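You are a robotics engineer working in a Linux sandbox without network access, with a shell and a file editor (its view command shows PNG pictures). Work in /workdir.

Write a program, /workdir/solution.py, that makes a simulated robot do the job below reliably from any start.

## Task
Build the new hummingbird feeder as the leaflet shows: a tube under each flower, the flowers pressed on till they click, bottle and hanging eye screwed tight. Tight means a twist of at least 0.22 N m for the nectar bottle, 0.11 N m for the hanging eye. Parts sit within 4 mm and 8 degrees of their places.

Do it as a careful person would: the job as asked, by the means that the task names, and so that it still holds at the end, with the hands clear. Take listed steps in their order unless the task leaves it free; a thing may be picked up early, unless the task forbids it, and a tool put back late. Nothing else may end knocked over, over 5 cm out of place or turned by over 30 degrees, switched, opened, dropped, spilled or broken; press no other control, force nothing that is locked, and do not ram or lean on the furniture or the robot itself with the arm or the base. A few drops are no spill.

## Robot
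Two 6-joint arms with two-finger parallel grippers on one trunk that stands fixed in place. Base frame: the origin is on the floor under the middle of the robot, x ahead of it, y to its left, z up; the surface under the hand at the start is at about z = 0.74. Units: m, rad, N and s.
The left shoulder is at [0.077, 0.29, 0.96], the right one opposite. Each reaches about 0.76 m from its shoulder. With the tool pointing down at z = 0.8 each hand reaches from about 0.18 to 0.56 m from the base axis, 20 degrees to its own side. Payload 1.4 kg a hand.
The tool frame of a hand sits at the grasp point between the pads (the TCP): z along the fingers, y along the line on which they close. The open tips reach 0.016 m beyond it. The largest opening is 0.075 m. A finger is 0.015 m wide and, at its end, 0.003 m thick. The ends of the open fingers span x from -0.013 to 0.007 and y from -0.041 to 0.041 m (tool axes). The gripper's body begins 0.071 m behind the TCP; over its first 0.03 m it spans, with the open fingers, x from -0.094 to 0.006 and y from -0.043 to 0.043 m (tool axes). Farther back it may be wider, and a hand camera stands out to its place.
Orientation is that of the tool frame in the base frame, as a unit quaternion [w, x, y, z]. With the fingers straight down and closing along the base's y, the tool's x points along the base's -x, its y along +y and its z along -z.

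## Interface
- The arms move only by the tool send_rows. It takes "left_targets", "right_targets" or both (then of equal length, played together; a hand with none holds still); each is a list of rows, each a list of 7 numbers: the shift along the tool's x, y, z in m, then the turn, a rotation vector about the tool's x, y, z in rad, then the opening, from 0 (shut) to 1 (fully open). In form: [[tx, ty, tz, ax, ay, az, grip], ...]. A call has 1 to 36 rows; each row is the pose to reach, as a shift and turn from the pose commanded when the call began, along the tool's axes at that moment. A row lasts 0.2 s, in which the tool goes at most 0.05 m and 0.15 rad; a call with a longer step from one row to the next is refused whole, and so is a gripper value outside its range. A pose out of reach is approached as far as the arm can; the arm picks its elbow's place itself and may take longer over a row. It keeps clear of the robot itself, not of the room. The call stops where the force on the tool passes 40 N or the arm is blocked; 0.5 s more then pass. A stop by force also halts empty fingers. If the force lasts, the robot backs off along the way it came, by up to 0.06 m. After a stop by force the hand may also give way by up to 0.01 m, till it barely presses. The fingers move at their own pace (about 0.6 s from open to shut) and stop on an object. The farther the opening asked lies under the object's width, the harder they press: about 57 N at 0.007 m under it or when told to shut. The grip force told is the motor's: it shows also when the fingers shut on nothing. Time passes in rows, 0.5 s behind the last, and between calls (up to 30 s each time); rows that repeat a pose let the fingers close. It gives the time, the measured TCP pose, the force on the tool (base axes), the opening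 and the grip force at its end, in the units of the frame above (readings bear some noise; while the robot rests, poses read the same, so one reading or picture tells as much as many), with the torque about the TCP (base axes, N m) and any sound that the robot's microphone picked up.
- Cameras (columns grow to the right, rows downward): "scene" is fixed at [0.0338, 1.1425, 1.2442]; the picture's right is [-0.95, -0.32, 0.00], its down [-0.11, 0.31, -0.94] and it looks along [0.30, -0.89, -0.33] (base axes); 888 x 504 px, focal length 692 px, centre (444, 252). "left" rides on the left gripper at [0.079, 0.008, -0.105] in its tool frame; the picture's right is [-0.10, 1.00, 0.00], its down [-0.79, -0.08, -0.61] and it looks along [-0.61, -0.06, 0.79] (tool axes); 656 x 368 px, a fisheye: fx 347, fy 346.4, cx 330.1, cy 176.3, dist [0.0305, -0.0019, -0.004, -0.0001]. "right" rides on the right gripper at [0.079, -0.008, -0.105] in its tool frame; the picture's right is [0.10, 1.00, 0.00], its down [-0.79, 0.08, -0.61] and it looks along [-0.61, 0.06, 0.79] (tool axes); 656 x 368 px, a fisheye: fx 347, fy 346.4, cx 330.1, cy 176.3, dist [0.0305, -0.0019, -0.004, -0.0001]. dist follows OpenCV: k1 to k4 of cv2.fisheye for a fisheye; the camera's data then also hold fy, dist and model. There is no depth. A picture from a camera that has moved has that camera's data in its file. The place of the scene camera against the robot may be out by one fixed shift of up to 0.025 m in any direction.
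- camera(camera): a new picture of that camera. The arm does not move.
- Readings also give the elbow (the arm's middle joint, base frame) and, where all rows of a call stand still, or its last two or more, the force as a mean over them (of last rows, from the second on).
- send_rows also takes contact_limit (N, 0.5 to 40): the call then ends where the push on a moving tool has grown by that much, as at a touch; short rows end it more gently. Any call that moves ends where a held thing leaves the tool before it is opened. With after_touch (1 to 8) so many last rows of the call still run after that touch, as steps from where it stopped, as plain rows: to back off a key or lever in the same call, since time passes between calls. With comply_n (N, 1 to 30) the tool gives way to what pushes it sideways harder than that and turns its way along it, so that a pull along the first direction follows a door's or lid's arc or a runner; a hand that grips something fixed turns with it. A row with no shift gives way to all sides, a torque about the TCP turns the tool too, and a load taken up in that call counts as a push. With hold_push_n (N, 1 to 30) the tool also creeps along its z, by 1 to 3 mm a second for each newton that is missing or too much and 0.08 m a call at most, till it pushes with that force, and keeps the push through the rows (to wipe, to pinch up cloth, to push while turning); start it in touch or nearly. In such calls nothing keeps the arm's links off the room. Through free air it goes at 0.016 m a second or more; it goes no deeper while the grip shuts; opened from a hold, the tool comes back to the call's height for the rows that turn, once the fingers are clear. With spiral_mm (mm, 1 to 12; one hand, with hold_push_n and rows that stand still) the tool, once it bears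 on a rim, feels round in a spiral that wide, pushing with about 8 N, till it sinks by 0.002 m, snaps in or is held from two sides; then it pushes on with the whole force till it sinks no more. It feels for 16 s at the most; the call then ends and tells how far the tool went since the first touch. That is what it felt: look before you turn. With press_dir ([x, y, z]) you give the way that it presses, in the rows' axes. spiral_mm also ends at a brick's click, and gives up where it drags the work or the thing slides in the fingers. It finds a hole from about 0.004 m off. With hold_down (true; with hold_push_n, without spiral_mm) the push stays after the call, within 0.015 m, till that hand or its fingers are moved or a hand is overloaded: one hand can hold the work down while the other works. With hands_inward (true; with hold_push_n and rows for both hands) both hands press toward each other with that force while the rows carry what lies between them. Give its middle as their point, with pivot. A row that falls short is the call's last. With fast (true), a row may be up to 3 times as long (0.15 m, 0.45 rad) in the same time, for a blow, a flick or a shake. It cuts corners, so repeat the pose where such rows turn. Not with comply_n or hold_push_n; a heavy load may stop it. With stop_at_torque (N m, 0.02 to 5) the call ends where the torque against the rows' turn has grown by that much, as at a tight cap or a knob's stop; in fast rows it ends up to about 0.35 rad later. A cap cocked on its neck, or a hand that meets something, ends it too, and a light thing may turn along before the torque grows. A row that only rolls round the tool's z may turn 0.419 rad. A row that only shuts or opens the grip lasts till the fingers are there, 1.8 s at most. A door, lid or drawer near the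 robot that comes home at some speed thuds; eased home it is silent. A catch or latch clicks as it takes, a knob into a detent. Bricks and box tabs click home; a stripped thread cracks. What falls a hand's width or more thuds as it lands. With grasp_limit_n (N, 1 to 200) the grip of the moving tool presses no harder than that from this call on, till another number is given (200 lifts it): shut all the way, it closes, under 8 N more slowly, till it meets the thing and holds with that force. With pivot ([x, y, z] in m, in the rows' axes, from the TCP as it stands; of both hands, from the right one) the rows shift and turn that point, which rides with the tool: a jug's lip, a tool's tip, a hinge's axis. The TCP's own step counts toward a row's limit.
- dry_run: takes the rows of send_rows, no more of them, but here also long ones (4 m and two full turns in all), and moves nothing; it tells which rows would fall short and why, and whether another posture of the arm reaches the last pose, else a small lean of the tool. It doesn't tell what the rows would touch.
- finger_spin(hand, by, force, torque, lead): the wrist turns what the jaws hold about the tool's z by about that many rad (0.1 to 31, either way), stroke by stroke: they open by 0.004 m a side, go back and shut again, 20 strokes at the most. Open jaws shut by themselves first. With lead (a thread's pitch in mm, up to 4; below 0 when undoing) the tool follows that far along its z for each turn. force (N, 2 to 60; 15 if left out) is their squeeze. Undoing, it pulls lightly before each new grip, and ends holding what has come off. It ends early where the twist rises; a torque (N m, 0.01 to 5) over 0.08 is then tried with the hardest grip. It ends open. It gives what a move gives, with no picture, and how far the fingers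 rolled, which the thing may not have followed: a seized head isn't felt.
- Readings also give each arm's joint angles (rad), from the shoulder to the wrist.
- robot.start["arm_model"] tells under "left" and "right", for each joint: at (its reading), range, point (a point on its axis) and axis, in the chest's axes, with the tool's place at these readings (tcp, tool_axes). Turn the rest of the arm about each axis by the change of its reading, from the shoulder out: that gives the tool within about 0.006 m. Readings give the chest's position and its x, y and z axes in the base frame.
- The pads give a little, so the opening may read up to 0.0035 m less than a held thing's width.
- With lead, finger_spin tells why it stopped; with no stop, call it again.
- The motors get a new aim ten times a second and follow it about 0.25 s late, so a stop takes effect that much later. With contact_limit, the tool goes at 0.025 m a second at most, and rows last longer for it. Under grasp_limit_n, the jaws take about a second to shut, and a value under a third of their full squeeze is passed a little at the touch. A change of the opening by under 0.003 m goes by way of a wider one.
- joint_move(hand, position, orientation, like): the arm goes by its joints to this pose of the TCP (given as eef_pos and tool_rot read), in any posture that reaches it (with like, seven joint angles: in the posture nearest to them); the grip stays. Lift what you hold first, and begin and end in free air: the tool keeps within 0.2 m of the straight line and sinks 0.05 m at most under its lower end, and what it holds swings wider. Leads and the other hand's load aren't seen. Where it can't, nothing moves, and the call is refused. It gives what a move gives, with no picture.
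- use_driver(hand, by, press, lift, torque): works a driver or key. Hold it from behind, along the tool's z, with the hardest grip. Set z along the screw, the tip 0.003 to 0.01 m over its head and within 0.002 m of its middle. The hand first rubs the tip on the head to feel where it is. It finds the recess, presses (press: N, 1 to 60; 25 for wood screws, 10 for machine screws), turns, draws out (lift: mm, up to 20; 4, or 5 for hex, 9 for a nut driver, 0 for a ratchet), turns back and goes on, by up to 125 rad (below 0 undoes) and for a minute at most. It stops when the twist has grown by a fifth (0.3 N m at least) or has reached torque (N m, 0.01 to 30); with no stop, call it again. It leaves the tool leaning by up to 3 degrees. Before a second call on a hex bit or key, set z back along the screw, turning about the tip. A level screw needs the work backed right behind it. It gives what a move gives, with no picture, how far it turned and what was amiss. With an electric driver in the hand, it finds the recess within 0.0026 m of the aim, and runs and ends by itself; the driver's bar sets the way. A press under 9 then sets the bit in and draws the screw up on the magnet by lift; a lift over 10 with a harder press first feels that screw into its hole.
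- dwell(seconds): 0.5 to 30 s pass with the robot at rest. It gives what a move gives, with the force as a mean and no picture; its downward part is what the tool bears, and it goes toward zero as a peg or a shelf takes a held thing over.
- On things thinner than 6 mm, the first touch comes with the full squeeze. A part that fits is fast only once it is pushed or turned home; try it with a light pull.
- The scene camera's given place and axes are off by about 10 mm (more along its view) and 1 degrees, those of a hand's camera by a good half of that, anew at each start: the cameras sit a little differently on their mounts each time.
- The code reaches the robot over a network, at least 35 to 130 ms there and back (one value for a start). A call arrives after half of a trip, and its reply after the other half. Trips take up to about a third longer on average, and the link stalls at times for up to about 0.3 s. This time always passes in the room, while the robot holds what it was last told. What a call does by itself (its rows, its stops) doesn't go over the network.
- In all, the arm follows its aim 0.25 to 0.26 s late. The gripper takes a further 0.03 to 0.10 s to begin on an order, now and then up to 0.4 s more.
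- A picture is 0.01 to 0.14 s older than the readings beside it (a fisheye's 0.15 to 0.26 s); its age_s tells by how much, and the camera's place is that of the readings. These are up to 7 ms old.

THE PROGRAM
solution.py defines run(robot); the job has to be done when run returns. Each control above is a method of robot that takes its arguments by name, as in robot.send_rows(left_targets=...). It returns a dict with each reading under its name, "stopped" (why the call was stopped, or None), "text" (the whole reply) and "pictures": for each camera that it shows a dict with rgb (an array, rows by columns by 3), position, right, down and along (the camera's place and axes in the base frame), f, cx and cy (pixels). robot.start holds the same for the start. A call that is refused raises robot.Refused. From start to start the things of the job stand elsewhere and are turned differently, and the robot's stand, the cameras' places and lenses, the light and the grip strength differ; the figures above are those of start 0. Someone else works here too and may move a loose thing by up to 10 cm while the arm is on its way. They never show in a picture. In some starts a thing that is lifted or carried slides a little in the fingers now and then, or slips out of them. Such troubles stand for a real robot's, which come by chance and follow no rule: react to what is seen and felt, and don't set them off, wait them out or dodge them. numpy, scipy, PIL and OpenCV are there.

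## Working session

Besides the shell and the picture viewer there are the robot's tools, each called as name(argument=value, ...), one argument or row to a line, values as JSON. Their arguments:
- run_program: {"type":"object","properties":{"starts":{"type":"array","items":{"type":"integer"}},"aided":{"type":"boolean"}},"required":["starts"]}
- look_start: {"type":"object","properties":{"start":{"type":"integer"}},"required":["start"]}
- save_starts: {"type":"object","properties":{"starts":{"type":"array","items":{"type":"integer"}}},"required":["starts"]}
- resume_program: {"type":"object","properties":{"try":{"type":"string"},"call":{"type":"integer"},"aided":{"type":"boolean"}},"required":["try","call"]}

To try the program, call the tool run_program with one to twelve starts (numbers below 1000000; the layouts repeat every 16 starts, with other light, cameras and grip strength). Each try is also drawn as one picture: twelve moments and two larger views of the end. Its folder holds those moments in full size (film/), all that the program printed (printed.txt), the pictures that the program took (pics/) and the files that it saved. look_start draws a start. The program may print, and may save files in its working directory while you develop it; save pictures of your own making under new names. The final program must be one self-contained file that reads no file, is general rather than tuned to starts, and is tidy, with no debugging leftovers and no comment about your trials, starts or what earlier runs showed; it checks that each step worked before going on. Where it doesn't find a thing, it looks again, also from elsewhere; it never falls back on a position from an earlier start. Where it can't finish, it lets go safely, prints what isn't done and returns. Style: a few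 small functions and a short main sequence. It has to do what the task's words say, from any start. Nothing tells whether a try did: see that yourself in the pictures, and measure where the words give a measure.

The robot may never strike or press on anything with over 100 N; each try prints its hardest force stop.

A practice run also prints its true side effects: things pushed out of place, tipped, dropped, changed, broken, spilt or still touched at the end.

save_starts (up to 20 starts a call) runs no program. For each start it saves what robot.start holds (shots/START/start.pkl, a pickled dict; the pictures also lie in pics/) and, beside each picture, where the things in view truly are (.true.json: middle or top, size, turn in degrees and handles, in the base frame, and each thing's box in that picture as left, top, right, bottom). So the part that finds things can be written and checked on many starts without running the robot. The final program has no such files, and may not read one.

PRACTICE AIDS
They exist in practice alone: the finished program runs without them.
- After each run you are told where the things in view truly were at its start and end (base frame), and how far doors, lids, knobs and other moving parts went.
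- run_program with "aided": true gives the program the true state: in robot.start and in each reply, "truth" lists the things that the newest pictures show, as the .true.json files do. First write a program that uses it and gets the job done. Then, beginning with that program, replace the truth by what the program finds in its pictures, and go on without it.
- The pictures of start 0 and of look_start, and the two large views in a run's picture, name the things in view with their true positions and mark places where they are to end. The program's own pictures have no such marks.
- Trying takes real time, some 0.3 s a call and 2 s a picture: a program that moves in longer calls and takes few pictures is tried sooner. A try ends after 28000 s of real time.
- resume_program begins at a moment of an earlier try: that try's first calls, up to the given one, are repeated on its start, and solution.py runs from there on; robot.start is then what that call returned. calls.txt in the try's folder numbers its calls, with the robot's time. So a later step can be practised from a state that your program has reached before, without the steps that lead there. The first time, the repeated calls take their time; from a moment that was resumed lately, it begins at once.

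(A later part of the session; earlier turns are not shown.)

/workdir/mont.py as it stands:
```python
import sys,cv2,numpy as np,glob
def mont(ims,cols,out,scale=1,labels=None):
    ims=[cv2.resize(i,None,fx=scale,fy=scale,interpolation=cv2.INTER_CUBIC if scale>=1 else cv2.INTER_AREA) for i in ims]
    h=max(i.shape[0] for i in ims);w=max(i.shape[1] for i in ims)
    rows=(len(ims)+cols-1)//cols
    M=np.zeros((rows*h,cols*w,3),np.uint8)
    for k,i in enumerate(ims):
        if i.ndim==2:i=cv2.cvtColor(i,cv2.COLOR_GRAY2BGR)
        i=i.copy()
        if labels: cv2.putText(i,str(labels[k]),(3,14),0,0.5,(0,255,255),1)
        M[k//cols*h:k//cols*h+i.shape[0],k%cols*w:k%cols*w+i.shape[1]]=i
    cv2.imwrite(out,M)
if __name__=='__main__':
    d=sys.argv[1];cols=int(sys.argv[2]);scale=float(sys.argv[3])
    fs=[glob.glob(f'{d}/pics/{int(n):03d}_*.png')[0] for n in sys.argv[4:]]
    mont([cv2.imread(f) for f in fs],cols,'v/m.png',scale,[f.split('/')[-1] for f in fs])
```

```bash
cd /workdir && ls && wc -l lib/*.py && cat solution.py && cat load.py ed.py && cat lib/dbg.py
```

```text
__pycache__
c0.py
e.py
ed.py
err.pkl
f1.pkl
fake.py
finger.pkl
fit1.py
fitfinger.py
fitlib.py
k0.py
lib
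load.py
m1.py
m2.py
mont.py
pal0.py
pal1.py
par.pkl
pics
rec.pkl
rec0.pkl
runs
s1.py
s2.py
s3.py
s4.py
s5.py
s6.py
s7.py
shapefit.py
shots
solution.py
src
start0
t1.py
t2.py
t3.py
top.log
v
view.py
   65 lib/dbg.py
  135 lib/p1_base.py
  150 lib/p2_shapes.py
  168 lib/p3_camera.py
  319 lib/p4_world.py
  173 lib/p5_plan.py
   99 lib/p6_arm.py
  152 lib/p7_job.py
 1261 total
import sys;sys.path.insert(0,'/workdir')
from load import *
load(globals());exec(open('/workdir/lib/dbg.py').read())
def run(robot):
    b=Builder(Spy(robot));b.calibrate();note(*map(describe,b.world.things()));save(b,'survey')
    for kind in ('cover','tube','tube','flower','perch','ring'):
        if kind=='flower': PLACES['flower'].seats[:]=[s for s in PLACES['flower'].seats if all(norm((s-t)[:2,3])>0.01 for t in b.open_seats('tube'))]
        b.fit(kind);save(b,kind)
import os;os.environ['OPENBLAS_NUM_THREADS']='1'
import glob,pickle,json,time,sys
from mont import mont
def source(upto=9):
    out=[]
    for f in sorted(glob.glob('/workdir/lib/p*.py')):
        if int(os.path.basename(f)[1])<=upto: out.append((f,open(f).read().replace('#PALETTE\n',open('/workdir/lib/palette.txt').read().replace('\n',' ')+'\n')))
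    return out
def load(g,upto=9):
    for f,s in source(upto): exec(compile(s,f,'exec'),g)
    g['np'].set_printoptions(precision=2,suppress=True,linewidth=200)
import re
def sub(f,a,b,n=1):
    f='/workdir/lib/'+[x for x in __import__('os').listdir('/workdir/lib') if x.startswith(f)][0];s=open(f).read()
    assert s.count(a)>=1 and (n==0 or s.count(a)==n),(f,s.count(a),a);open(f,'w').write(s.replace(a,b))
def put(f,text):
    """replace the def/class that text begins with (same indentation)"""
    f='/workdir/lib/'+[x for x in __import__('os').listdir('/workdir/lib') if x.startswith(f)][0];s=open(f).read();text=text.strip('\n')
    m=re.match(r'( *)((?:def|class) \w+[(:])',text);ind=m.group(1)
    hits=list(re.finditer(r'^'+ind+re.escape(m.group(2))+r'.*\n(?:(?:'+ind+r' +.*)?\n)*',s,re.M));assert len(hits)==1,(f,m.group(2),len(hits))
    h=hits[0];tail=h.group(0)[len(h.group(0).rstrip('\n')):];open(f,'w').write(s[:h.start()]+text+tail+s[h.end():])
def overlay(world,hand,rgb,sc=1.5):
    im=cv2.resize(np.asarray(rgb,np.uint8)[:,:,::-1],None,fx=sc,fy=sc,interpolation=cv2.INTER_CUBIC)
    B=world.in_view(hand);S=world.scene(hand,B)
    for b,(m,T),c in zip(B,S,contours(S)):
        uv=project(apply(T,c.points))
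        for u in uv: cv2.circle(im,tuple((((u+.5)*sc-.5)*4).round().astype(int)),3,(0,255,0) if b.seen else (255,0,255),-1,cv2.LINE_AA,2)
        if len(uv) and b.kind in KINDS: cv2.putText(im,b.kind[:2]+'%d'%(getattr(b,'q',0)*100),tuple((uv.max(0)*sc).astype(int)),0,0.4,(0,0,0),1,cv2.LINE_AA)
    return im
_follow=World.follow
def follow(self,picture,hand,body,contour):
    m=_follow(self,picture,hand,body,contour);body.q=m.quality;return m
World.follow=follow
def describe(b):
    T=b.pose();return '%s(%.0f %.0f %.0f l%.0f h%.0f c%d)'%(b.kind,*b.middle()*1000,np.degrees(lean(T)),np.degrees(heading(T)),b.credit)
class G: t=0;calls=0;log=None;n=0;rec=None;world=None;last=None
def fmt(a):
    if isinstance(a,(float,np.floating)): return '%.1f'%(a*1000)
    if isinstance(a,np.ndarray): return '['+' '.join('%.1f'%(x*1000) for x in a.ravel())+']'
    return str(a)
def note(*a):
    if G.log is None: G.log=open('log.txt','w')
    print('%d t%.0f'%(G.calls,G.t),*map(fmt,a),file=G.log,flush=True)
class Spy:
    def __init__(s,robot): s.r=robot;s.start=robot.start;s.Refused=robot.Refused;s.known=set(robot.start)|{'stopped','text','pictures','truth'}
    def __getattr__(s,name):
        def call(**k):
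            G.calls+=1;o=getattr(s.r,name)(**k);G.t=o.get('t',G.t)
            if 't' in o: G.last=o
            if 'truth' in o: G.truth=o['truth']
            x={a:b for a,b in o.items() if a not in s.known and 'mean' not in a}
            if x or o.get('stopped'): note('  reply',name,o.get('stopped') or '',x)
            return o
        return call
if 'Builder' in globals():
    _look=Arm.look
    def look(self,*a,**k):
        rgb=_look(self,*a,**k);h=self.hand
        if G.rec is None: G.rec=open('rec.pkl','wb')
        pickle.dump(dict(call=G.calls,side=self.side,q=h.q,err=h.error.copy(),hand=h.T,w=h.width,cam=h.camera.pose(),truth=getattr(G,'truth',None),B=[(b.kind,b.pose(),b.seen,id(b)) for b in self.world.in_view(h)],Q=[getattr(b,'q',0) for b in self.world.in_view(h)]),G.rec);G.rec.flush()
        return rgb
    Arm.look=look
    _pick=Builder.pick
    def pick(self,body,plan,*a):
        note('PICK',describe(body),plan.side,'tilt %.0f'%np.degrees(plan.grasp.tilt),'w',plan.grasp.width,'open',plan.opening)
        arm=_pick(self,body,plan,*a);D=body.T@inv(inv(plan.grasp.T)@G.T0) if 0 else body.T
        note('  held w',arm.hand.width,D[:3,3],'lean',lean(body.pose()),'q%.2f'%body.q);return arm
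    Builder.pick=pick
def save(b,name):
    r=b.robot
    for o in (b,*b.arms.values()): o.robot=None
    import types;m=sys.modules.setdefault('dev',types.ModuleType('dev'))
    for c in (Builder,Arm,World,Hand,Body,Mesh): c.__module__='dev';setattr(m,c.__name__,c)
    M={x:x.mesh for x in b.world.members if isinstance(x,Body)}
    for x in M: x.mesh=None
    pickle.dump(b,open(f'state_{G.calls:04d}_{name}.pkl','wb'))
    for x in M: x.mesh=M[x]
    for o in (b,*b.arms.values()): o.robot=r
def restore(f,robot=None):
    import types;m=sys.modules.setdefault('dev',types.ModuleType('dev'))
    for c in (Builder,Arm,World,Hand,Body,Mesh): setattr(m,c.__name__,c)
    f=sorted(glob.glob('/workdir/runs/'+f))[-1];b=pickle.load(open(f,'rb'));G.calls=int(os.path.basename(f)[6:10])
    for x in b.world.members:
        if isinstance(x,Body): x.mesh=MESH.get(x.kind)
    for o in (b,*b.arms.values()): o.robot=robot
    return b
```

```bash
cd /workdir && cat lib/p1_base.py lib/p2_shapes.py lib/p3_camera.py
```

```text
"""Builds the hummingbird feeder with two arms, guided by the hand cameras."""
from collections import namedtuple
from contextlib import suppress
from itertools import product

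import cv2
import numpy as np
from numpy import pi
from numpy.linalg import inv, norm
from scipy.spatial.transform import Rotation

cv2.setNumThreads(1)

# ---------------------------------------------------------------- geometry

TABLE_Z = 0.74
FULL_OPENING = 0.075
MM = 0.001


def rot(vector):
    return cv2.Rodrigues(np.array(vector, float))[0]


def rotvec(R):
    return Rotation.from_matrix(R[..., :3, :3]).as_rotvec()


def pose(position=(0, 0, 0), R=np.eye(3)):
    T = np.eye(4)
    T[:3, :3], T[:3, 3] = R, position
    return T


def at(x=0.0, y=0.0, z=0.0):
    return pose((x, y, z))


def turn(x=0.0, y=0.0, z=0.0):
    return pose(R=rot((x, y, z)))


def apply(T, points):
    """Points (n, 3) through one pose or a stack of poses."""
    return np.asarray(points) @ np.swapaxes(T[..., :3, :3], -1, -2) + T[..., None, :3, 3]


def unit(v):
    return v / np.maximum(norm(v, axis=-1, keepdims=True), 1e-12)


def skew(v):
    return np.cross(np.eye(3), np.asarray(v)[..., None, :])


def wrap(angle, period=2 * pi):
    return (angle + period / 2) % period - period / 2


def heading(T):
    """The turn of a pose about the vertical."""
    return np.arctan2(T[1, 0] - T[0, 1], T[0, 0] + T[1, 1])


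def lean(T):
    return np.arccos(np.clip(T[2, 2], -1, 1))


# ---------------------------------------------------------------- kinematics

SHOULDER = {'left': np.array([0.06, 0.3, 0.96]), 'right': np.array([0.06, -0.3, 0.96])}
AXES = np.array([[0, 0, 1], [0, 1, 0], [0, 1, 0], [0, 1, 0], [0, 0, -1], [1, 0, 0]], float)
LINKS = np.array([[0.02, 0, 0], [0, 0, 0.264], [0.245, 0, 0.06], [0.074, 0, 0], [0, 0, 0], [0.1663, 0, -0.044]])
Q_LOW = np.array([-2.58, -1.536, 0.035, -1.536, -1.536, -2.059])
Q_HIGH = np.array([2.58, 2.059, 3.054, 1.536, 1.536, 2.059])
FLANGE = rot((0, pi / 2, 0))
DOWN = turn(y=pi)


def chain(side, q):
    """The tool's pose, and a point and the direction of each joint's axis."""
    p, R, points, axes = SHOULDER[side], np.eye(3), [], []
    for axis, angle, link in zip(AXES, q - np.array([0, 0, pi / 2, 0, 0, 0]), LINKS):
        points.append(p)
        axes.append(R @ axis)
        R = R @ rot(axis * angle)
        p = p + R @ link
    return pose(p, R @ FLANGE), np.array(points), np.array(axes)


def forward(side, q):
    return chain(side, q)[0]


def jacobian(side, q, point):
    """Shift of a point that rides with the tool, and the tool's turn, for each joint."""
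    _, points, axes = chain(side, q)
    return np.vstack([np.cross(axes, point - points).T, axes.T])


def inverse(side, T):
    """Joint angles for one tool pose or a stack; NaN where it is too far."""
    R = T[..., :3, :3] @ FLANGE.T
    x, y, z = np.moveaxis(T[..., :3, 3] - R @ LINKS[5] - SHOULDER[side], -1, 0)
    swing = np.arctan2(y, x)
    c, s = np.cos(swing)[..., None], np.sin(swing)[..., None]
    ahead, aside = c * R[..., 0, :] + s * R[..., 1, :], c * R[..., 1, :] - s * R[..., 0, :]
    pitch = np.arctan2(-R[..., 2, 0], ahead[..., 0])
    r = np.hypot(x, y) - LINKS[0, 0] - LINKS[3, 0] * np.cos(pitch)
    z = z + LINKS[3, 0] * np.sin(pitch)
    upper, fore = norm(LINKS[1:3], axis=1)
    bend = (r * r + z * z - upper ** 2 - fore ** 2) / (2 * upper * fore)
    bend = np.arccos(np.where(abs(bend) <= 1, bend, np.nan))
    shoulder = np.arctan2(r, z) - np.arctan2(fore * np.sin(bend), upper + fore * np.cos(bend))
    elbow = bend + np.arctan2(LINKS[2, 2], LINKS[2, 0])
    return np.stack([swing, shoulder, elbow, pitch - shoulder - elbow + pi / 2,
                     -np.arcsin(np.clip(aside[..., 0], -1, 1)), np.arctan2(-aside[..., 2], aside[..., 1])], -1)


def slack(q):
    """How far the joints are from their nearest limit."""
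    return np.nan_to_num(np.minimum(q - Q_LOW, Q_HIGH - q).min(-1), nan=-1.0)


def read_joints(reply, side):
    """The joint readings, sharpened by the less noisy reading of the tool's pose."""
    q = np.array(reply[side + '_joint angles'], float)[[0, 1, 3, 4, 5, 6]] - [0, 0, 0, 0, pi / 2, 0]
    if side == 'left':
        q[[0, 4, 5]] *= -1
    T = forward(side, q)
    R = Rotation.from_quat(np.roll(reply[side + '_tool_rot'], -1)).as_matrix()
    error = np.r_[reply[side + '_eef_pos'] - T[:3, 3], rotvec(R @ T[:3, :3].T)]
    weight = np.repeat([7.0, 0.6], 3)
    J = jacobian(side, q, T[:3, 3]) * weight[:, None]
    return q + np.linalg.solve(J.T @ J + np.eye(6), J.T @ (error * weight))
# ---------------------------------------------------------------- shapes (drawn in mm)

TABLE, WHITE, RED, YELLOW, GREEN, BLACK, BLUE, NAVY, BRASS, WOOD, GREY, GLASS, STEEL, SHADE, HIDDEN = range(15)
FIVE = [turn(z=k * 2 * pi / 5) for k in range(5)]


def arc(r, start=0.0, end=2 * pi, n=24):
    a = np.linspace(start, end, n, endpoint=abs(end - start) < 2 * pi)
    return np.c_[np.cos(a), np.sin(a)] * np.reshape(r, (-1, 1))


def rect(x0, x1, half):
    return np.array([[x0, -half], [x1, -half], [x1, half], [x0, half]], float)


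def loft(colours, levels, T=np.eye(4)):
    """A surface through (outline, height) levels, with one colour or one for each band."""
    rings = np.array([np.c_[outline, np.full(len(outline), z)] for outline, z in levels])
    return np.broadcast_to(colours, len(levels) - 1), apply(T, rings)


def lathe(colours, profile, T=np.eye(4), n=24):
    return loft(colours, [(arc(r, n=n), z) for r, z in profile], T)


def slab(colour, outline, bottom, top, T=np.eye(4), hole=None):
    """A prism, with a dark hole in its top if one is given."""
    middle = outline * 0 + (outline if hole is None else hole).mean(0)
    levels = [(middle, bottom), (outline, bottom), (outline, top)]
    if hole is None:
        return loft(colour, levels + [(middle, top)], T)
    return loft([colour] * 3 + [SHADE], levels + [(hole, top), (middle, top)], T)


def basin_pieces():
    lip = np.vstack([arc(77.5, 0.16, 1.097, 8), arc(73.5, 1.097, 0.16, 8)])
    return [lathe([SHADE, SHADE, WHITE, WHITE, WHITE, WHITE],
                  [(0, 0), (60, 0), (72.6, 13), (78, 27), (65.8, 27), (60, 5), (0, 5)], n=50),
            slab(WHITE, arc(9), 0, 64.5),
            *[slab(WHITE, rect(68, 112.7, 10.9), 0, 20.5, T, rect(100.4, 107.3, 6.5)) for T in FIVE],
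            *[slab(WHITE, lip, 27, 34, T) for T in FIVE]]


def cover_pieces():
    edge = np.array([[30], [45], [58]]) * [np.cos(pi / 5), -np.sin(pi / 5)]
    half = np.vstack([[[15, -1]], arc(15, -pi / 5, 0, 1), edge, arc(71.4, -pi / 5, -0.136, 5), [[79.3, -9.7]]])
    sector = np.vstack([half, [[79.3, 0]], half[::-1] * [1, -1]])
    hole = unit(sector - [50, 0]) * 5 + [50, 0]
    return [slab(RED, sector, 0, 3.9, T, hole) for T in FIVE] + [slab(RED, arc(18.8), 0, 21, hole=arc(10.5))]


def flower_pieces():
    a = wrap(np.arange(40) * pi / 20, 2 * pi / 5)
    petals = arc(9.2 * np.cos(a) + np.sqrt(6.8 ** 2 - (9.2 * np.sin(a)) ** 2), n=40)
    rings = [(arc(r, n=40), z) for r, z in ((0, 0), (7.5, 0), (11.2, 0), (11.2, 12.5))]
    return [loft([SHADE] + [YELLOW] * 5 + [RED],
                 rings + [(petals, 12.5), (petals, 18), (arc(3.8, n=40), 18), (petals * 0, 18.5)])]


def finger_pieces(sign):
    levels = [(-60, -90, 2, 25.74), (-47.88, -69.91, 1.8, 22.76), (-11.38, -29.31, 0.85, 7.58),
              (1.96, -17.19, 0.06, 5.18), (15.59, -5.05, 0.07, 2.77), (15.59, 6, 1, 1)]
    return [loft(GREY, [(np.array([[back, inner], [6, inner], [6, outer], [back, inner + 1]])[::sign] * [1, sign], z)
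                        for z, back, inner, outer in levels])]


PIECES = {
    'basin': basin_pieces(),
    'cover': cover_pieces(),
    'flower': flower_pieces(),
    'tube': [lathe(WHITE, [(0, 0), (2.8, 0), (4.45, 1.8), (4.45, 20), (7.15, 20.5), (7.15, 31.5), (0, 31.7)], n=20)],
    'perch': [slab(GREEN, rect(-2.5, 2.5, 6.15), 0, 36),
              slab(GREEN, arc(3.85, n=16), -28, 28, at(z=37.4) @ turn(x=pi / 2))],
    'ring': [lathe(BLACK, [(14, 0), (17.9, 0), (17.9, 6.3), (10.25, 6.3), (10.25, 0), (14, 0)])],
    'bottle': [lathe([RED] * 3 + [GLASS] * 4 + [RED] * 2 + [STEEL] * 2,
                     [(0, 0), (16, 0), (16, 14), (15.4, 14), (28, 33), (28, 91.5), (22, 97.5), (19.5, 97.5),
                      (19.5, 100), (2.8, 100), (2.8, 134.5), (0, 134.5)])],
    'moat': [lathe([BLUE, NAVY, BLUE, NAVY, NAVY, NAVY, BLUE, NAVY],
                   [(3.7, 0), (22.1, 0), (25.8, 23.4), (22.3, 23.4), (19, 3), (6.9, 3), (6.9, 26.5), (3.7, 26.5), (3.7, 0)])],
    'eye': [lathe(BRASS, [(0, 0), (7.4, 0), (7.4, 12), (0, 12)], n=16),
            lathe(BRASS, np.vstack([arc(2.5, n=10), arc(2.5, n=10)[:2]]) + [11.6, 0], at(z=26.3) @ turn(x=pi / 2))],
    'rack': [slab(WOOD, rect(-22, 22, 115.6), 0, 17.5)],
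    'board': [slab(WOOD, rect(-34.8, 34.8, 74.3), 0, 11)],
    'finger': finger_pieces(1),
    'thumb': finger_pieces(-1),
    'palm': [slab(HIDDEN, rect(-94, 9, 70), -100, -56)],
}


class Mesh:
    """Coloured quads, the edges between them, and dots spread over the surface."""

    def __init__(self, pieces):
        corners, quads, colours, edges = [], [], [], []
        for colour, rings in pieces:
            levels, n = rings.shape[:2]
            a = sum(map(len, corners)) + np.arange(levels * n).reshape(-1, n)
            f = sum(map(len, quads)) + np.arange((levels - 1) * n).reshape(-1, n)
            b = np.roll(a, -1, 1)
            corners.append(rings.reshape(-1, 3) * MM)
            quads.append(np.stack([a[:-1], b[:-1], b[1:], a[1:]], -1).reshape(-1, 4))
            colours.append(np.repeat(colour, n))
            edges.append(np.stack([a[1:-1], b[1:-1], f[:-1], f[1:]], -1).reshape(-1, 4))
            edges.append(np.stack([a[:-1], a[1:], np.roll(f, 1, 1), f], -1).reshape(-1, 4))
        self.corners, self.quads, self.colours, self.edges = map(np.concatenate, (corners, quads, colours, edges))
        q = self.corners[self.quads]
        self.normals, self.centres = np.cross(q[:, 2] - q[:, 0], q[:, 3] - q[:, 1]), q.mean(1)
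        self.middle = (self.corners.min(0) + self.corners.max(0)) / 2 * [0, 0, 1]
        self.radius = norm(self.corners - self.middle, axis=1).max()
        area, rng = norm(self.normals, axis=1), np.random.default_rng(0)
        quad = rng.choice(len(q), 20000, p=area / area.sum())
        u, v = np.clip(rng.uniform(-0.15, 1.15, (2, len(quad), 1)), 0, 1)
        dots = (q[quad, 0] * u + q[quad, 1] * (1 - u)) * v + (q[quad, 3] * u + q[quad, 2] * (1 - u)) * (1 - v)
        thinned = np.sort(np.unique(dots // min(0.005, self.radius / 6), axis=0, return_index=True)[1])
        self.dots, self.dot_quads = dots[thinned], quad[thinned]

    def facing(self, T):
        """Which quads face a camera that sees the mesh at pose T."""
        return ((self.centres + T[:3, 3] @ T[:3, :3]) * self.normals).sum(1) < -1e-15

    def cast(self, T, rays):
        """Depth and colour where the camera's rays meet the mesh."""
        depth, colour = np.full(len(rays), np.inf), np.zeros(len(rays))
        V = apply(T, self.corners)
        axis = unit(V.mean(0))
        near, front = np.flatnonzero(rays @ axis >= (unit(V) @ axis).min()), self.facing(T)
        if len(near) and front.any():
            a, b, c = V[np.vstack([self.quads[front][:, :3], self.quads[front][:, [0, 2, 3]]])].transpose(1, 0, 2)
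            sides = np.cross([b, c, a], [c, a, b])
            volume = (a * sides[0]).sum(1)
            real = volume < -1e-15
            u, v, w = rays[near].astype('f') @ (sides[:, real] / volume[real, None]).astype('f').transpose(0, 2, 1)
            nearness = (u + v + w) * (np.minimum(np.minimum(u, v), w) >= -1e-3)
            depth[near] = 1 / np.maximum(nearness.max(1), 1e-9)
            colour[near] = np.tile(self.colours[front], 2)[real][nearness.argmax(1)]
        return depth, colour

    def contour(self, T):
        """Evenly spread points on silhouettes and colour borders, and the edges' directions there."""
        front, (i, j, f, g) = self.facing(T), self.edges.T
        chosen = (front[f] != front[g]) | (front[f] & (self.colours[f] != self.colours[g]))
        a, b = self.corners[i[chosen]], self.corners[j[chosen]]
        ends = np.r_[0, np.cumsum(np.minimum(norm(project(apply(T, a)) - project(apply(T, b)), axis=1), 300))]
        step = np.clip(np.sqrt(ends[-1]) / 7, 2, 8)
        where = np.interp(np.arange(step / 2, ends[-1], step), ends, np.arange(len(ends)))
        a, b = a[where.astype(int)], b[where.astype(int)]
        return a + (b - a) * (where % 1)[:, None], unit(b - a)


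MESH = {kind: Mesh(pieces) for kind, pieces in PIECES.items()}
# ---------------------------------------------------------------- pictures

SIZE, CENTRE, FOCAL = np.array([656, 368]), np.array([330.1, 176.3]), np.array([347.0, 346.4])
FISHEYE = np.poly1d([-0.0001, -0.004, -0.0019, 0.0305, 1])
MOUNT = {side: at(0.0795, 0.008 * sign, -0.1055) @ turn(z=0.098 * sign) @ turn(y=-0.6585) @ turn(z=pi / 2)
         for side, sign in (('left', 1), ('right', -1))}

# Colours relative to the table's: mean (redness, blueness, brightness) and the lower triangle of the spread.
PALETTE = [
#PALETTE
]
SHADES_LOW, SHADES_STEP, SHADES = np.array([-2.8, -3.6, -2.2]), np.array([0.1, 0.1, 0.12]), (62, 62, 28)
Contour = namedtuple('Contour', 'points normals inside outside')
Match = namedtuple('Match', 'twist weight pull quality')


def project(points):
    r = np.maximum(np.hypot(points[..., 0], points[..., 1]), 1e-9)
    angle = np.minimum(np.arctan2(r, points[..., 2]), 1.6)
    return points[..., :2] * (angle * FISHEYE(angle ** 2) / r)[..., None] * FOCAL + CENTRE


def pixel_rays(pixels):
    m = (pixels - CENTRE) / FOCAL
    angle = r = norm(m, axis=-1, keepdims=True)
    for _ in range(4):
        angle = r / FISHEYE(angle ** 2)
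    return np.concatenate([unit(m) * np.sin(angle), np.cos(angle)], -1)


def in_frame(pixels, border=4):
    return ((pixels > border) & (pixels < SIZE - 1 - border)).all(-1)


def colour_densities():
    """How likely each shade is under each colour."""
    shades = np.indices(SHADES).reshape(3, -1).T * SHADES_STEP + SHADES_LOW
    density = np.zeros((HIDDEN + 1, len(shades)), 'f')
    for colour, mean, triangle in PALETTE:
        spread = np.zeros((3, 3))
        spread[np.tril_indices(3)] = triangle
        distance = (((shades - mean) @ inv(spread).T) ** 2).sum(1)
        density[colour] += (1 + distance / 12) ** -7.5 / spread.diagonal().prod()
    return density


DENSITY = colour_densities()


def relative_shades(rgb):
    """Redness, blueness and brightness of each pixel against the table around it."""
    light = np.log(cv2.GaussianBlur(rgb, (0, 0), 0.6) + 8)
    small = cv2.resize(light, None, fx=1 / 8, fy=1 / 8, interpolation=cv2.INTER_NEAREST)
    red, green, blue = small.transpose(2, 0, 1)
    table = (blue - red > 0.085) & (blue - red < 0.6) & (blue > green + 0.02) & (green > np.percentile(green, 75) - 0.4)
    weighted = np.dstack([small, np.ones_like(red)]) * (table[..., None] + np.float32(1e-4))
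    around = cv2.GaussianBlur(weighted, (0, 0), 8) + 0.3 * weighted.mean((0, 1))
    red, green, blue = cv2.split(light - cv2.resize(around[..., :3] / around[..., 3:], tuple(SIZE)))
    return np.arcsinh((red - green) / 0.15), np.arcsinh((blue - green) / 0.15), np.maximum(np.maximum(red, green), blue)


class Picture:
    """A hand camera's picture, with the means to find outlines of known colours in it."""

    def __init__(self, rgb):
        self.rgb = np.asarray(rgb, 'f')
        cells = [((plane - low) / step + 0.5).astype(int)
                 for plane, low, step in zip(relative_shades(self.rgb), SHADES_LOW, SHADES_STEP)]
        self.shade = np.ravel_multi_index(cells, SHADES, mode='clip')

    def belief(self, pixels, colour, rival):
        """How surely the pixels have the colour rather than the rival's or the table's."""
        x, y = np.moveaxis(np.clip(pixels + 0.5, 0, SIZE - 1).astype(int), -1, 0)
        shade = self.shade[y, x]
        own = DENSITY[colour, shade]
        return own / (own + DENSITY[rival, shade] + 0.3 * DENSITY[TABLE, shade] + 0.03)

    def mask(self, colours, odds):
        """Where one of the colours is that many times as likely as any other."""
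        own, other = DENSITY[list(colours)].max(0), np.delete(DENSITY, colours, 0).max(0)
        return ((own > odds * other) & (own > DENSITY[TABLE] * (TABLE not in colours) + 0.03))[self.shade].astype(np.uint8)

    def likeness(self, mesh, T):
        """How well the colours agree where each of the poses T would show the mesh."""
        dots, quads = apply(T, mesh.dots[:200]), mesh.dot_quads[:200]
        front = (mesh.normals[quads] @ T[:, :3, :3].transpose(0, 2, 1) * dots).sum(2) < 0
        colours = mesh.colours[quads]
        weight = front / np.sqrt(np.bincount(colours)[colours])
        return (self.belief(project(dots), colours, WHITE * (colours != WHITE)) * weight).sum(1) / weight.sum(1)

    def edge_offsets(self, pixels, contour, reach):
        """How far along its normal the true edge lies from each pixel, and how clearly it shows (0 to 1)."""
        normals = contour.normals[:, None]
        steps = np.arange(-reach - 3, reach + 4)
        belief = self.belief(pixels[:, None] + normals * steps[:, None], contour.inside[:, None], contour.outside[:, None])
        drop = np.lib.stride_tricks.sliding_window_view(belief, 7, 1) @ [0.25, 0.4, 0.35, 0, -0.35, -0.4, -0.25]
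        offsets = steps[3 + (drop - 0.03 * abs(steps[3:-3])).argmax(1)].astype(float)
        fine = np.arange(-2.5, 2.6, 0.5)
        for _ in range(2):
            where = (pixels[:, None] + normals * (offsets[:, None] + fine)[..., None]).astype('f')
            strip = cv2.remap(self.rgb, where, None, cv2.INTER_LINEAR, borderMode=cv2.BORDER_REPLICATE)
            change = strip[:, -3:].mean(1) - strip[:, :3].mean(1)
            slope = np.maximum((np.diff(strip, axis=1) * change[:, None]).sum(2), 0) ** 2 + 1e-9
            offsets += slope @ (fine[1:] - 0.25) / slope.sum(1)
        contrast = norm(change, axis=1) / norm(strip.mean(1), axis=1)
        return offsets, (drop.max(1) > 0.35) * np.clip(contrast * 10 - 0.6, 0, 1)

    def seek(self, pixels, flow, contour, root):
        """The twist, among many drawn from the expected spread, that lays the contour best on its colours."""
        some = slice(None, None, len(pixels) // 60 + 1)
        pixels, flow, (_, normals, inside, outside) = pixels[some], flow[some] @ root, (a[some] for a in contour)
        spread = np.sqrt((flow ** 2).sum((1, 2)).mean())
        draws = np.random.default_rng(0).normal(size=(int(np.clip(8 * spread ** 2, 60, 900)), 6))
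        best, draws[0] = np.zeros(6), 0
        for tries in (draws * 1.3, draws[:150] * 0.4, draws[:100] * 0.15):
            tries = tries + best
            moved = pixels + (flow @ tries.T).transpose(2, 0, 1)
            score = self.belief(moved - 2 * normals, inside, outside) - self.belief(moved + 2 * normals, inside, outside)
            best = tries[(score.mean(1) - 0.004 * (tries ** 2).sum(1)).argmax()]
        return root @ best

    def match(self, contour, T, camera, covariance):
        """Fit the contour of a body at pose T to the picture; twists are about the base's origin."""
        points, view = apply(T, contour.points), inv(camera)
        pixels = project(apply(view, points))
        flow = np.stack([project(apply(view, points + d)) - pixels for d in np.eye(3) * 1e-6], -1) / 1e-6
        flow = np.concatenate([flow, -flow @ skew(points)], -1)
        J = np.c_[(flow * contour.normals[..., None]).sum(1), contour.normals, np.ones(len(points))]
        values, vectors = np.linalg.eigh(covariance)
        twist = self.seek(pixels, flow, contour, vectors * np.sqrt(np.maximum(values, 0)))
        for reach, sigma in ((5, 2.0), (3, 1.0), (2, 0.6)):
            offsets, found = self.edge_offsets(pixels + flow @ twist, contour, reach)
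            weights = found / (sigma ** 2 + offsets ** 2) / (1.5 + len(points) / 100)
            H, g = J.T @ (J * weights[:, None]), J.T @ (weights * (offsets + J[:, :6] @ twist))
            common = H[:6, 6:] @ inv(H[6:, 6:] + np.diag([1 / 0.2 ** 2, 1 / 0.2 ** 2, 1 / 0.25 ** 2]))
            weight, pull = H[:6, :6] - common @ H[6:, :6], g[:6] - common @ g[6:]
            twist = covariance @ np.linalg.solve(np.eye(6) + weight @ covariance, pull)
        return Match(twist, weight, pull, np.mean(found * np.exp(-(offsets / 1.5) ** 2)))


def cast(scene, pixels):
    """Index of the nearest (mesh, pose) under each pixel, its depth and its colour."""
    rays = pixel_rays(pixels)
    hits = np.array([mesh.cast(T, rays) for mesh, T in scene])
    nearest = hits[:, 0].argmin(0)
    depth, colour = hits[nearest, :, np.arange(len(rays))].T
    return np.where(depth < 9, nearest, -1), depth, np.where(depth < 9, colour, TABLE).astype(int)


def contours(wanted, others=()):
    """The visible contour of each wanted (mesh, pose in the camera), in the mesh's frame."""
    samples = []
    for k, (mesh, T) in enumerate(wanted):
        points, along = mesh.contour(T)
        keep = in_frame(project(apply(T, points)))
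        samples.append((np.full(keep.sum(), k), points[keep], apply(T, points[keep]), along[keep] @ T[:3, :3].T))
    owner, points, seen, along = map(np.concatenate, zip(*samples))
    pixels, distance = project(seen), norm(seen, axis=1)
    normals = unit(project(seen + along * 1e-5) - pixels)[:, ::-1] * [1, -1]
    probes = np.vstack([pixels + normals * step for step in (-2, -0.3, 0.3, 2)])
    body, depth, colour = (a.reshape(4, -1) for a in cast([*wanted, *others], probes))
    own = (body[1:3] == owner) & (abs(depth[1:3] - distance) < 0.008) & (colour[1:3] < SHADE)
    flip = own[1] & ~own[0]
    normals[flip], colour[:, flip] = -normals[flip], colour[::-1, flip]
    good = (own.any(0) & (colour[0] == colour[1]) & (colour[2] == colour[3]) & (colour[1] != colour[2])
            & (colour[2] != HIDDEN) & (depth[1:3].min(0) > distance - 0.008))
    return [Contour(*(a[good & (owner == k)] for a in (points, normals, colour[0], colour[3])))
            for k in range(len(wanted))]
```

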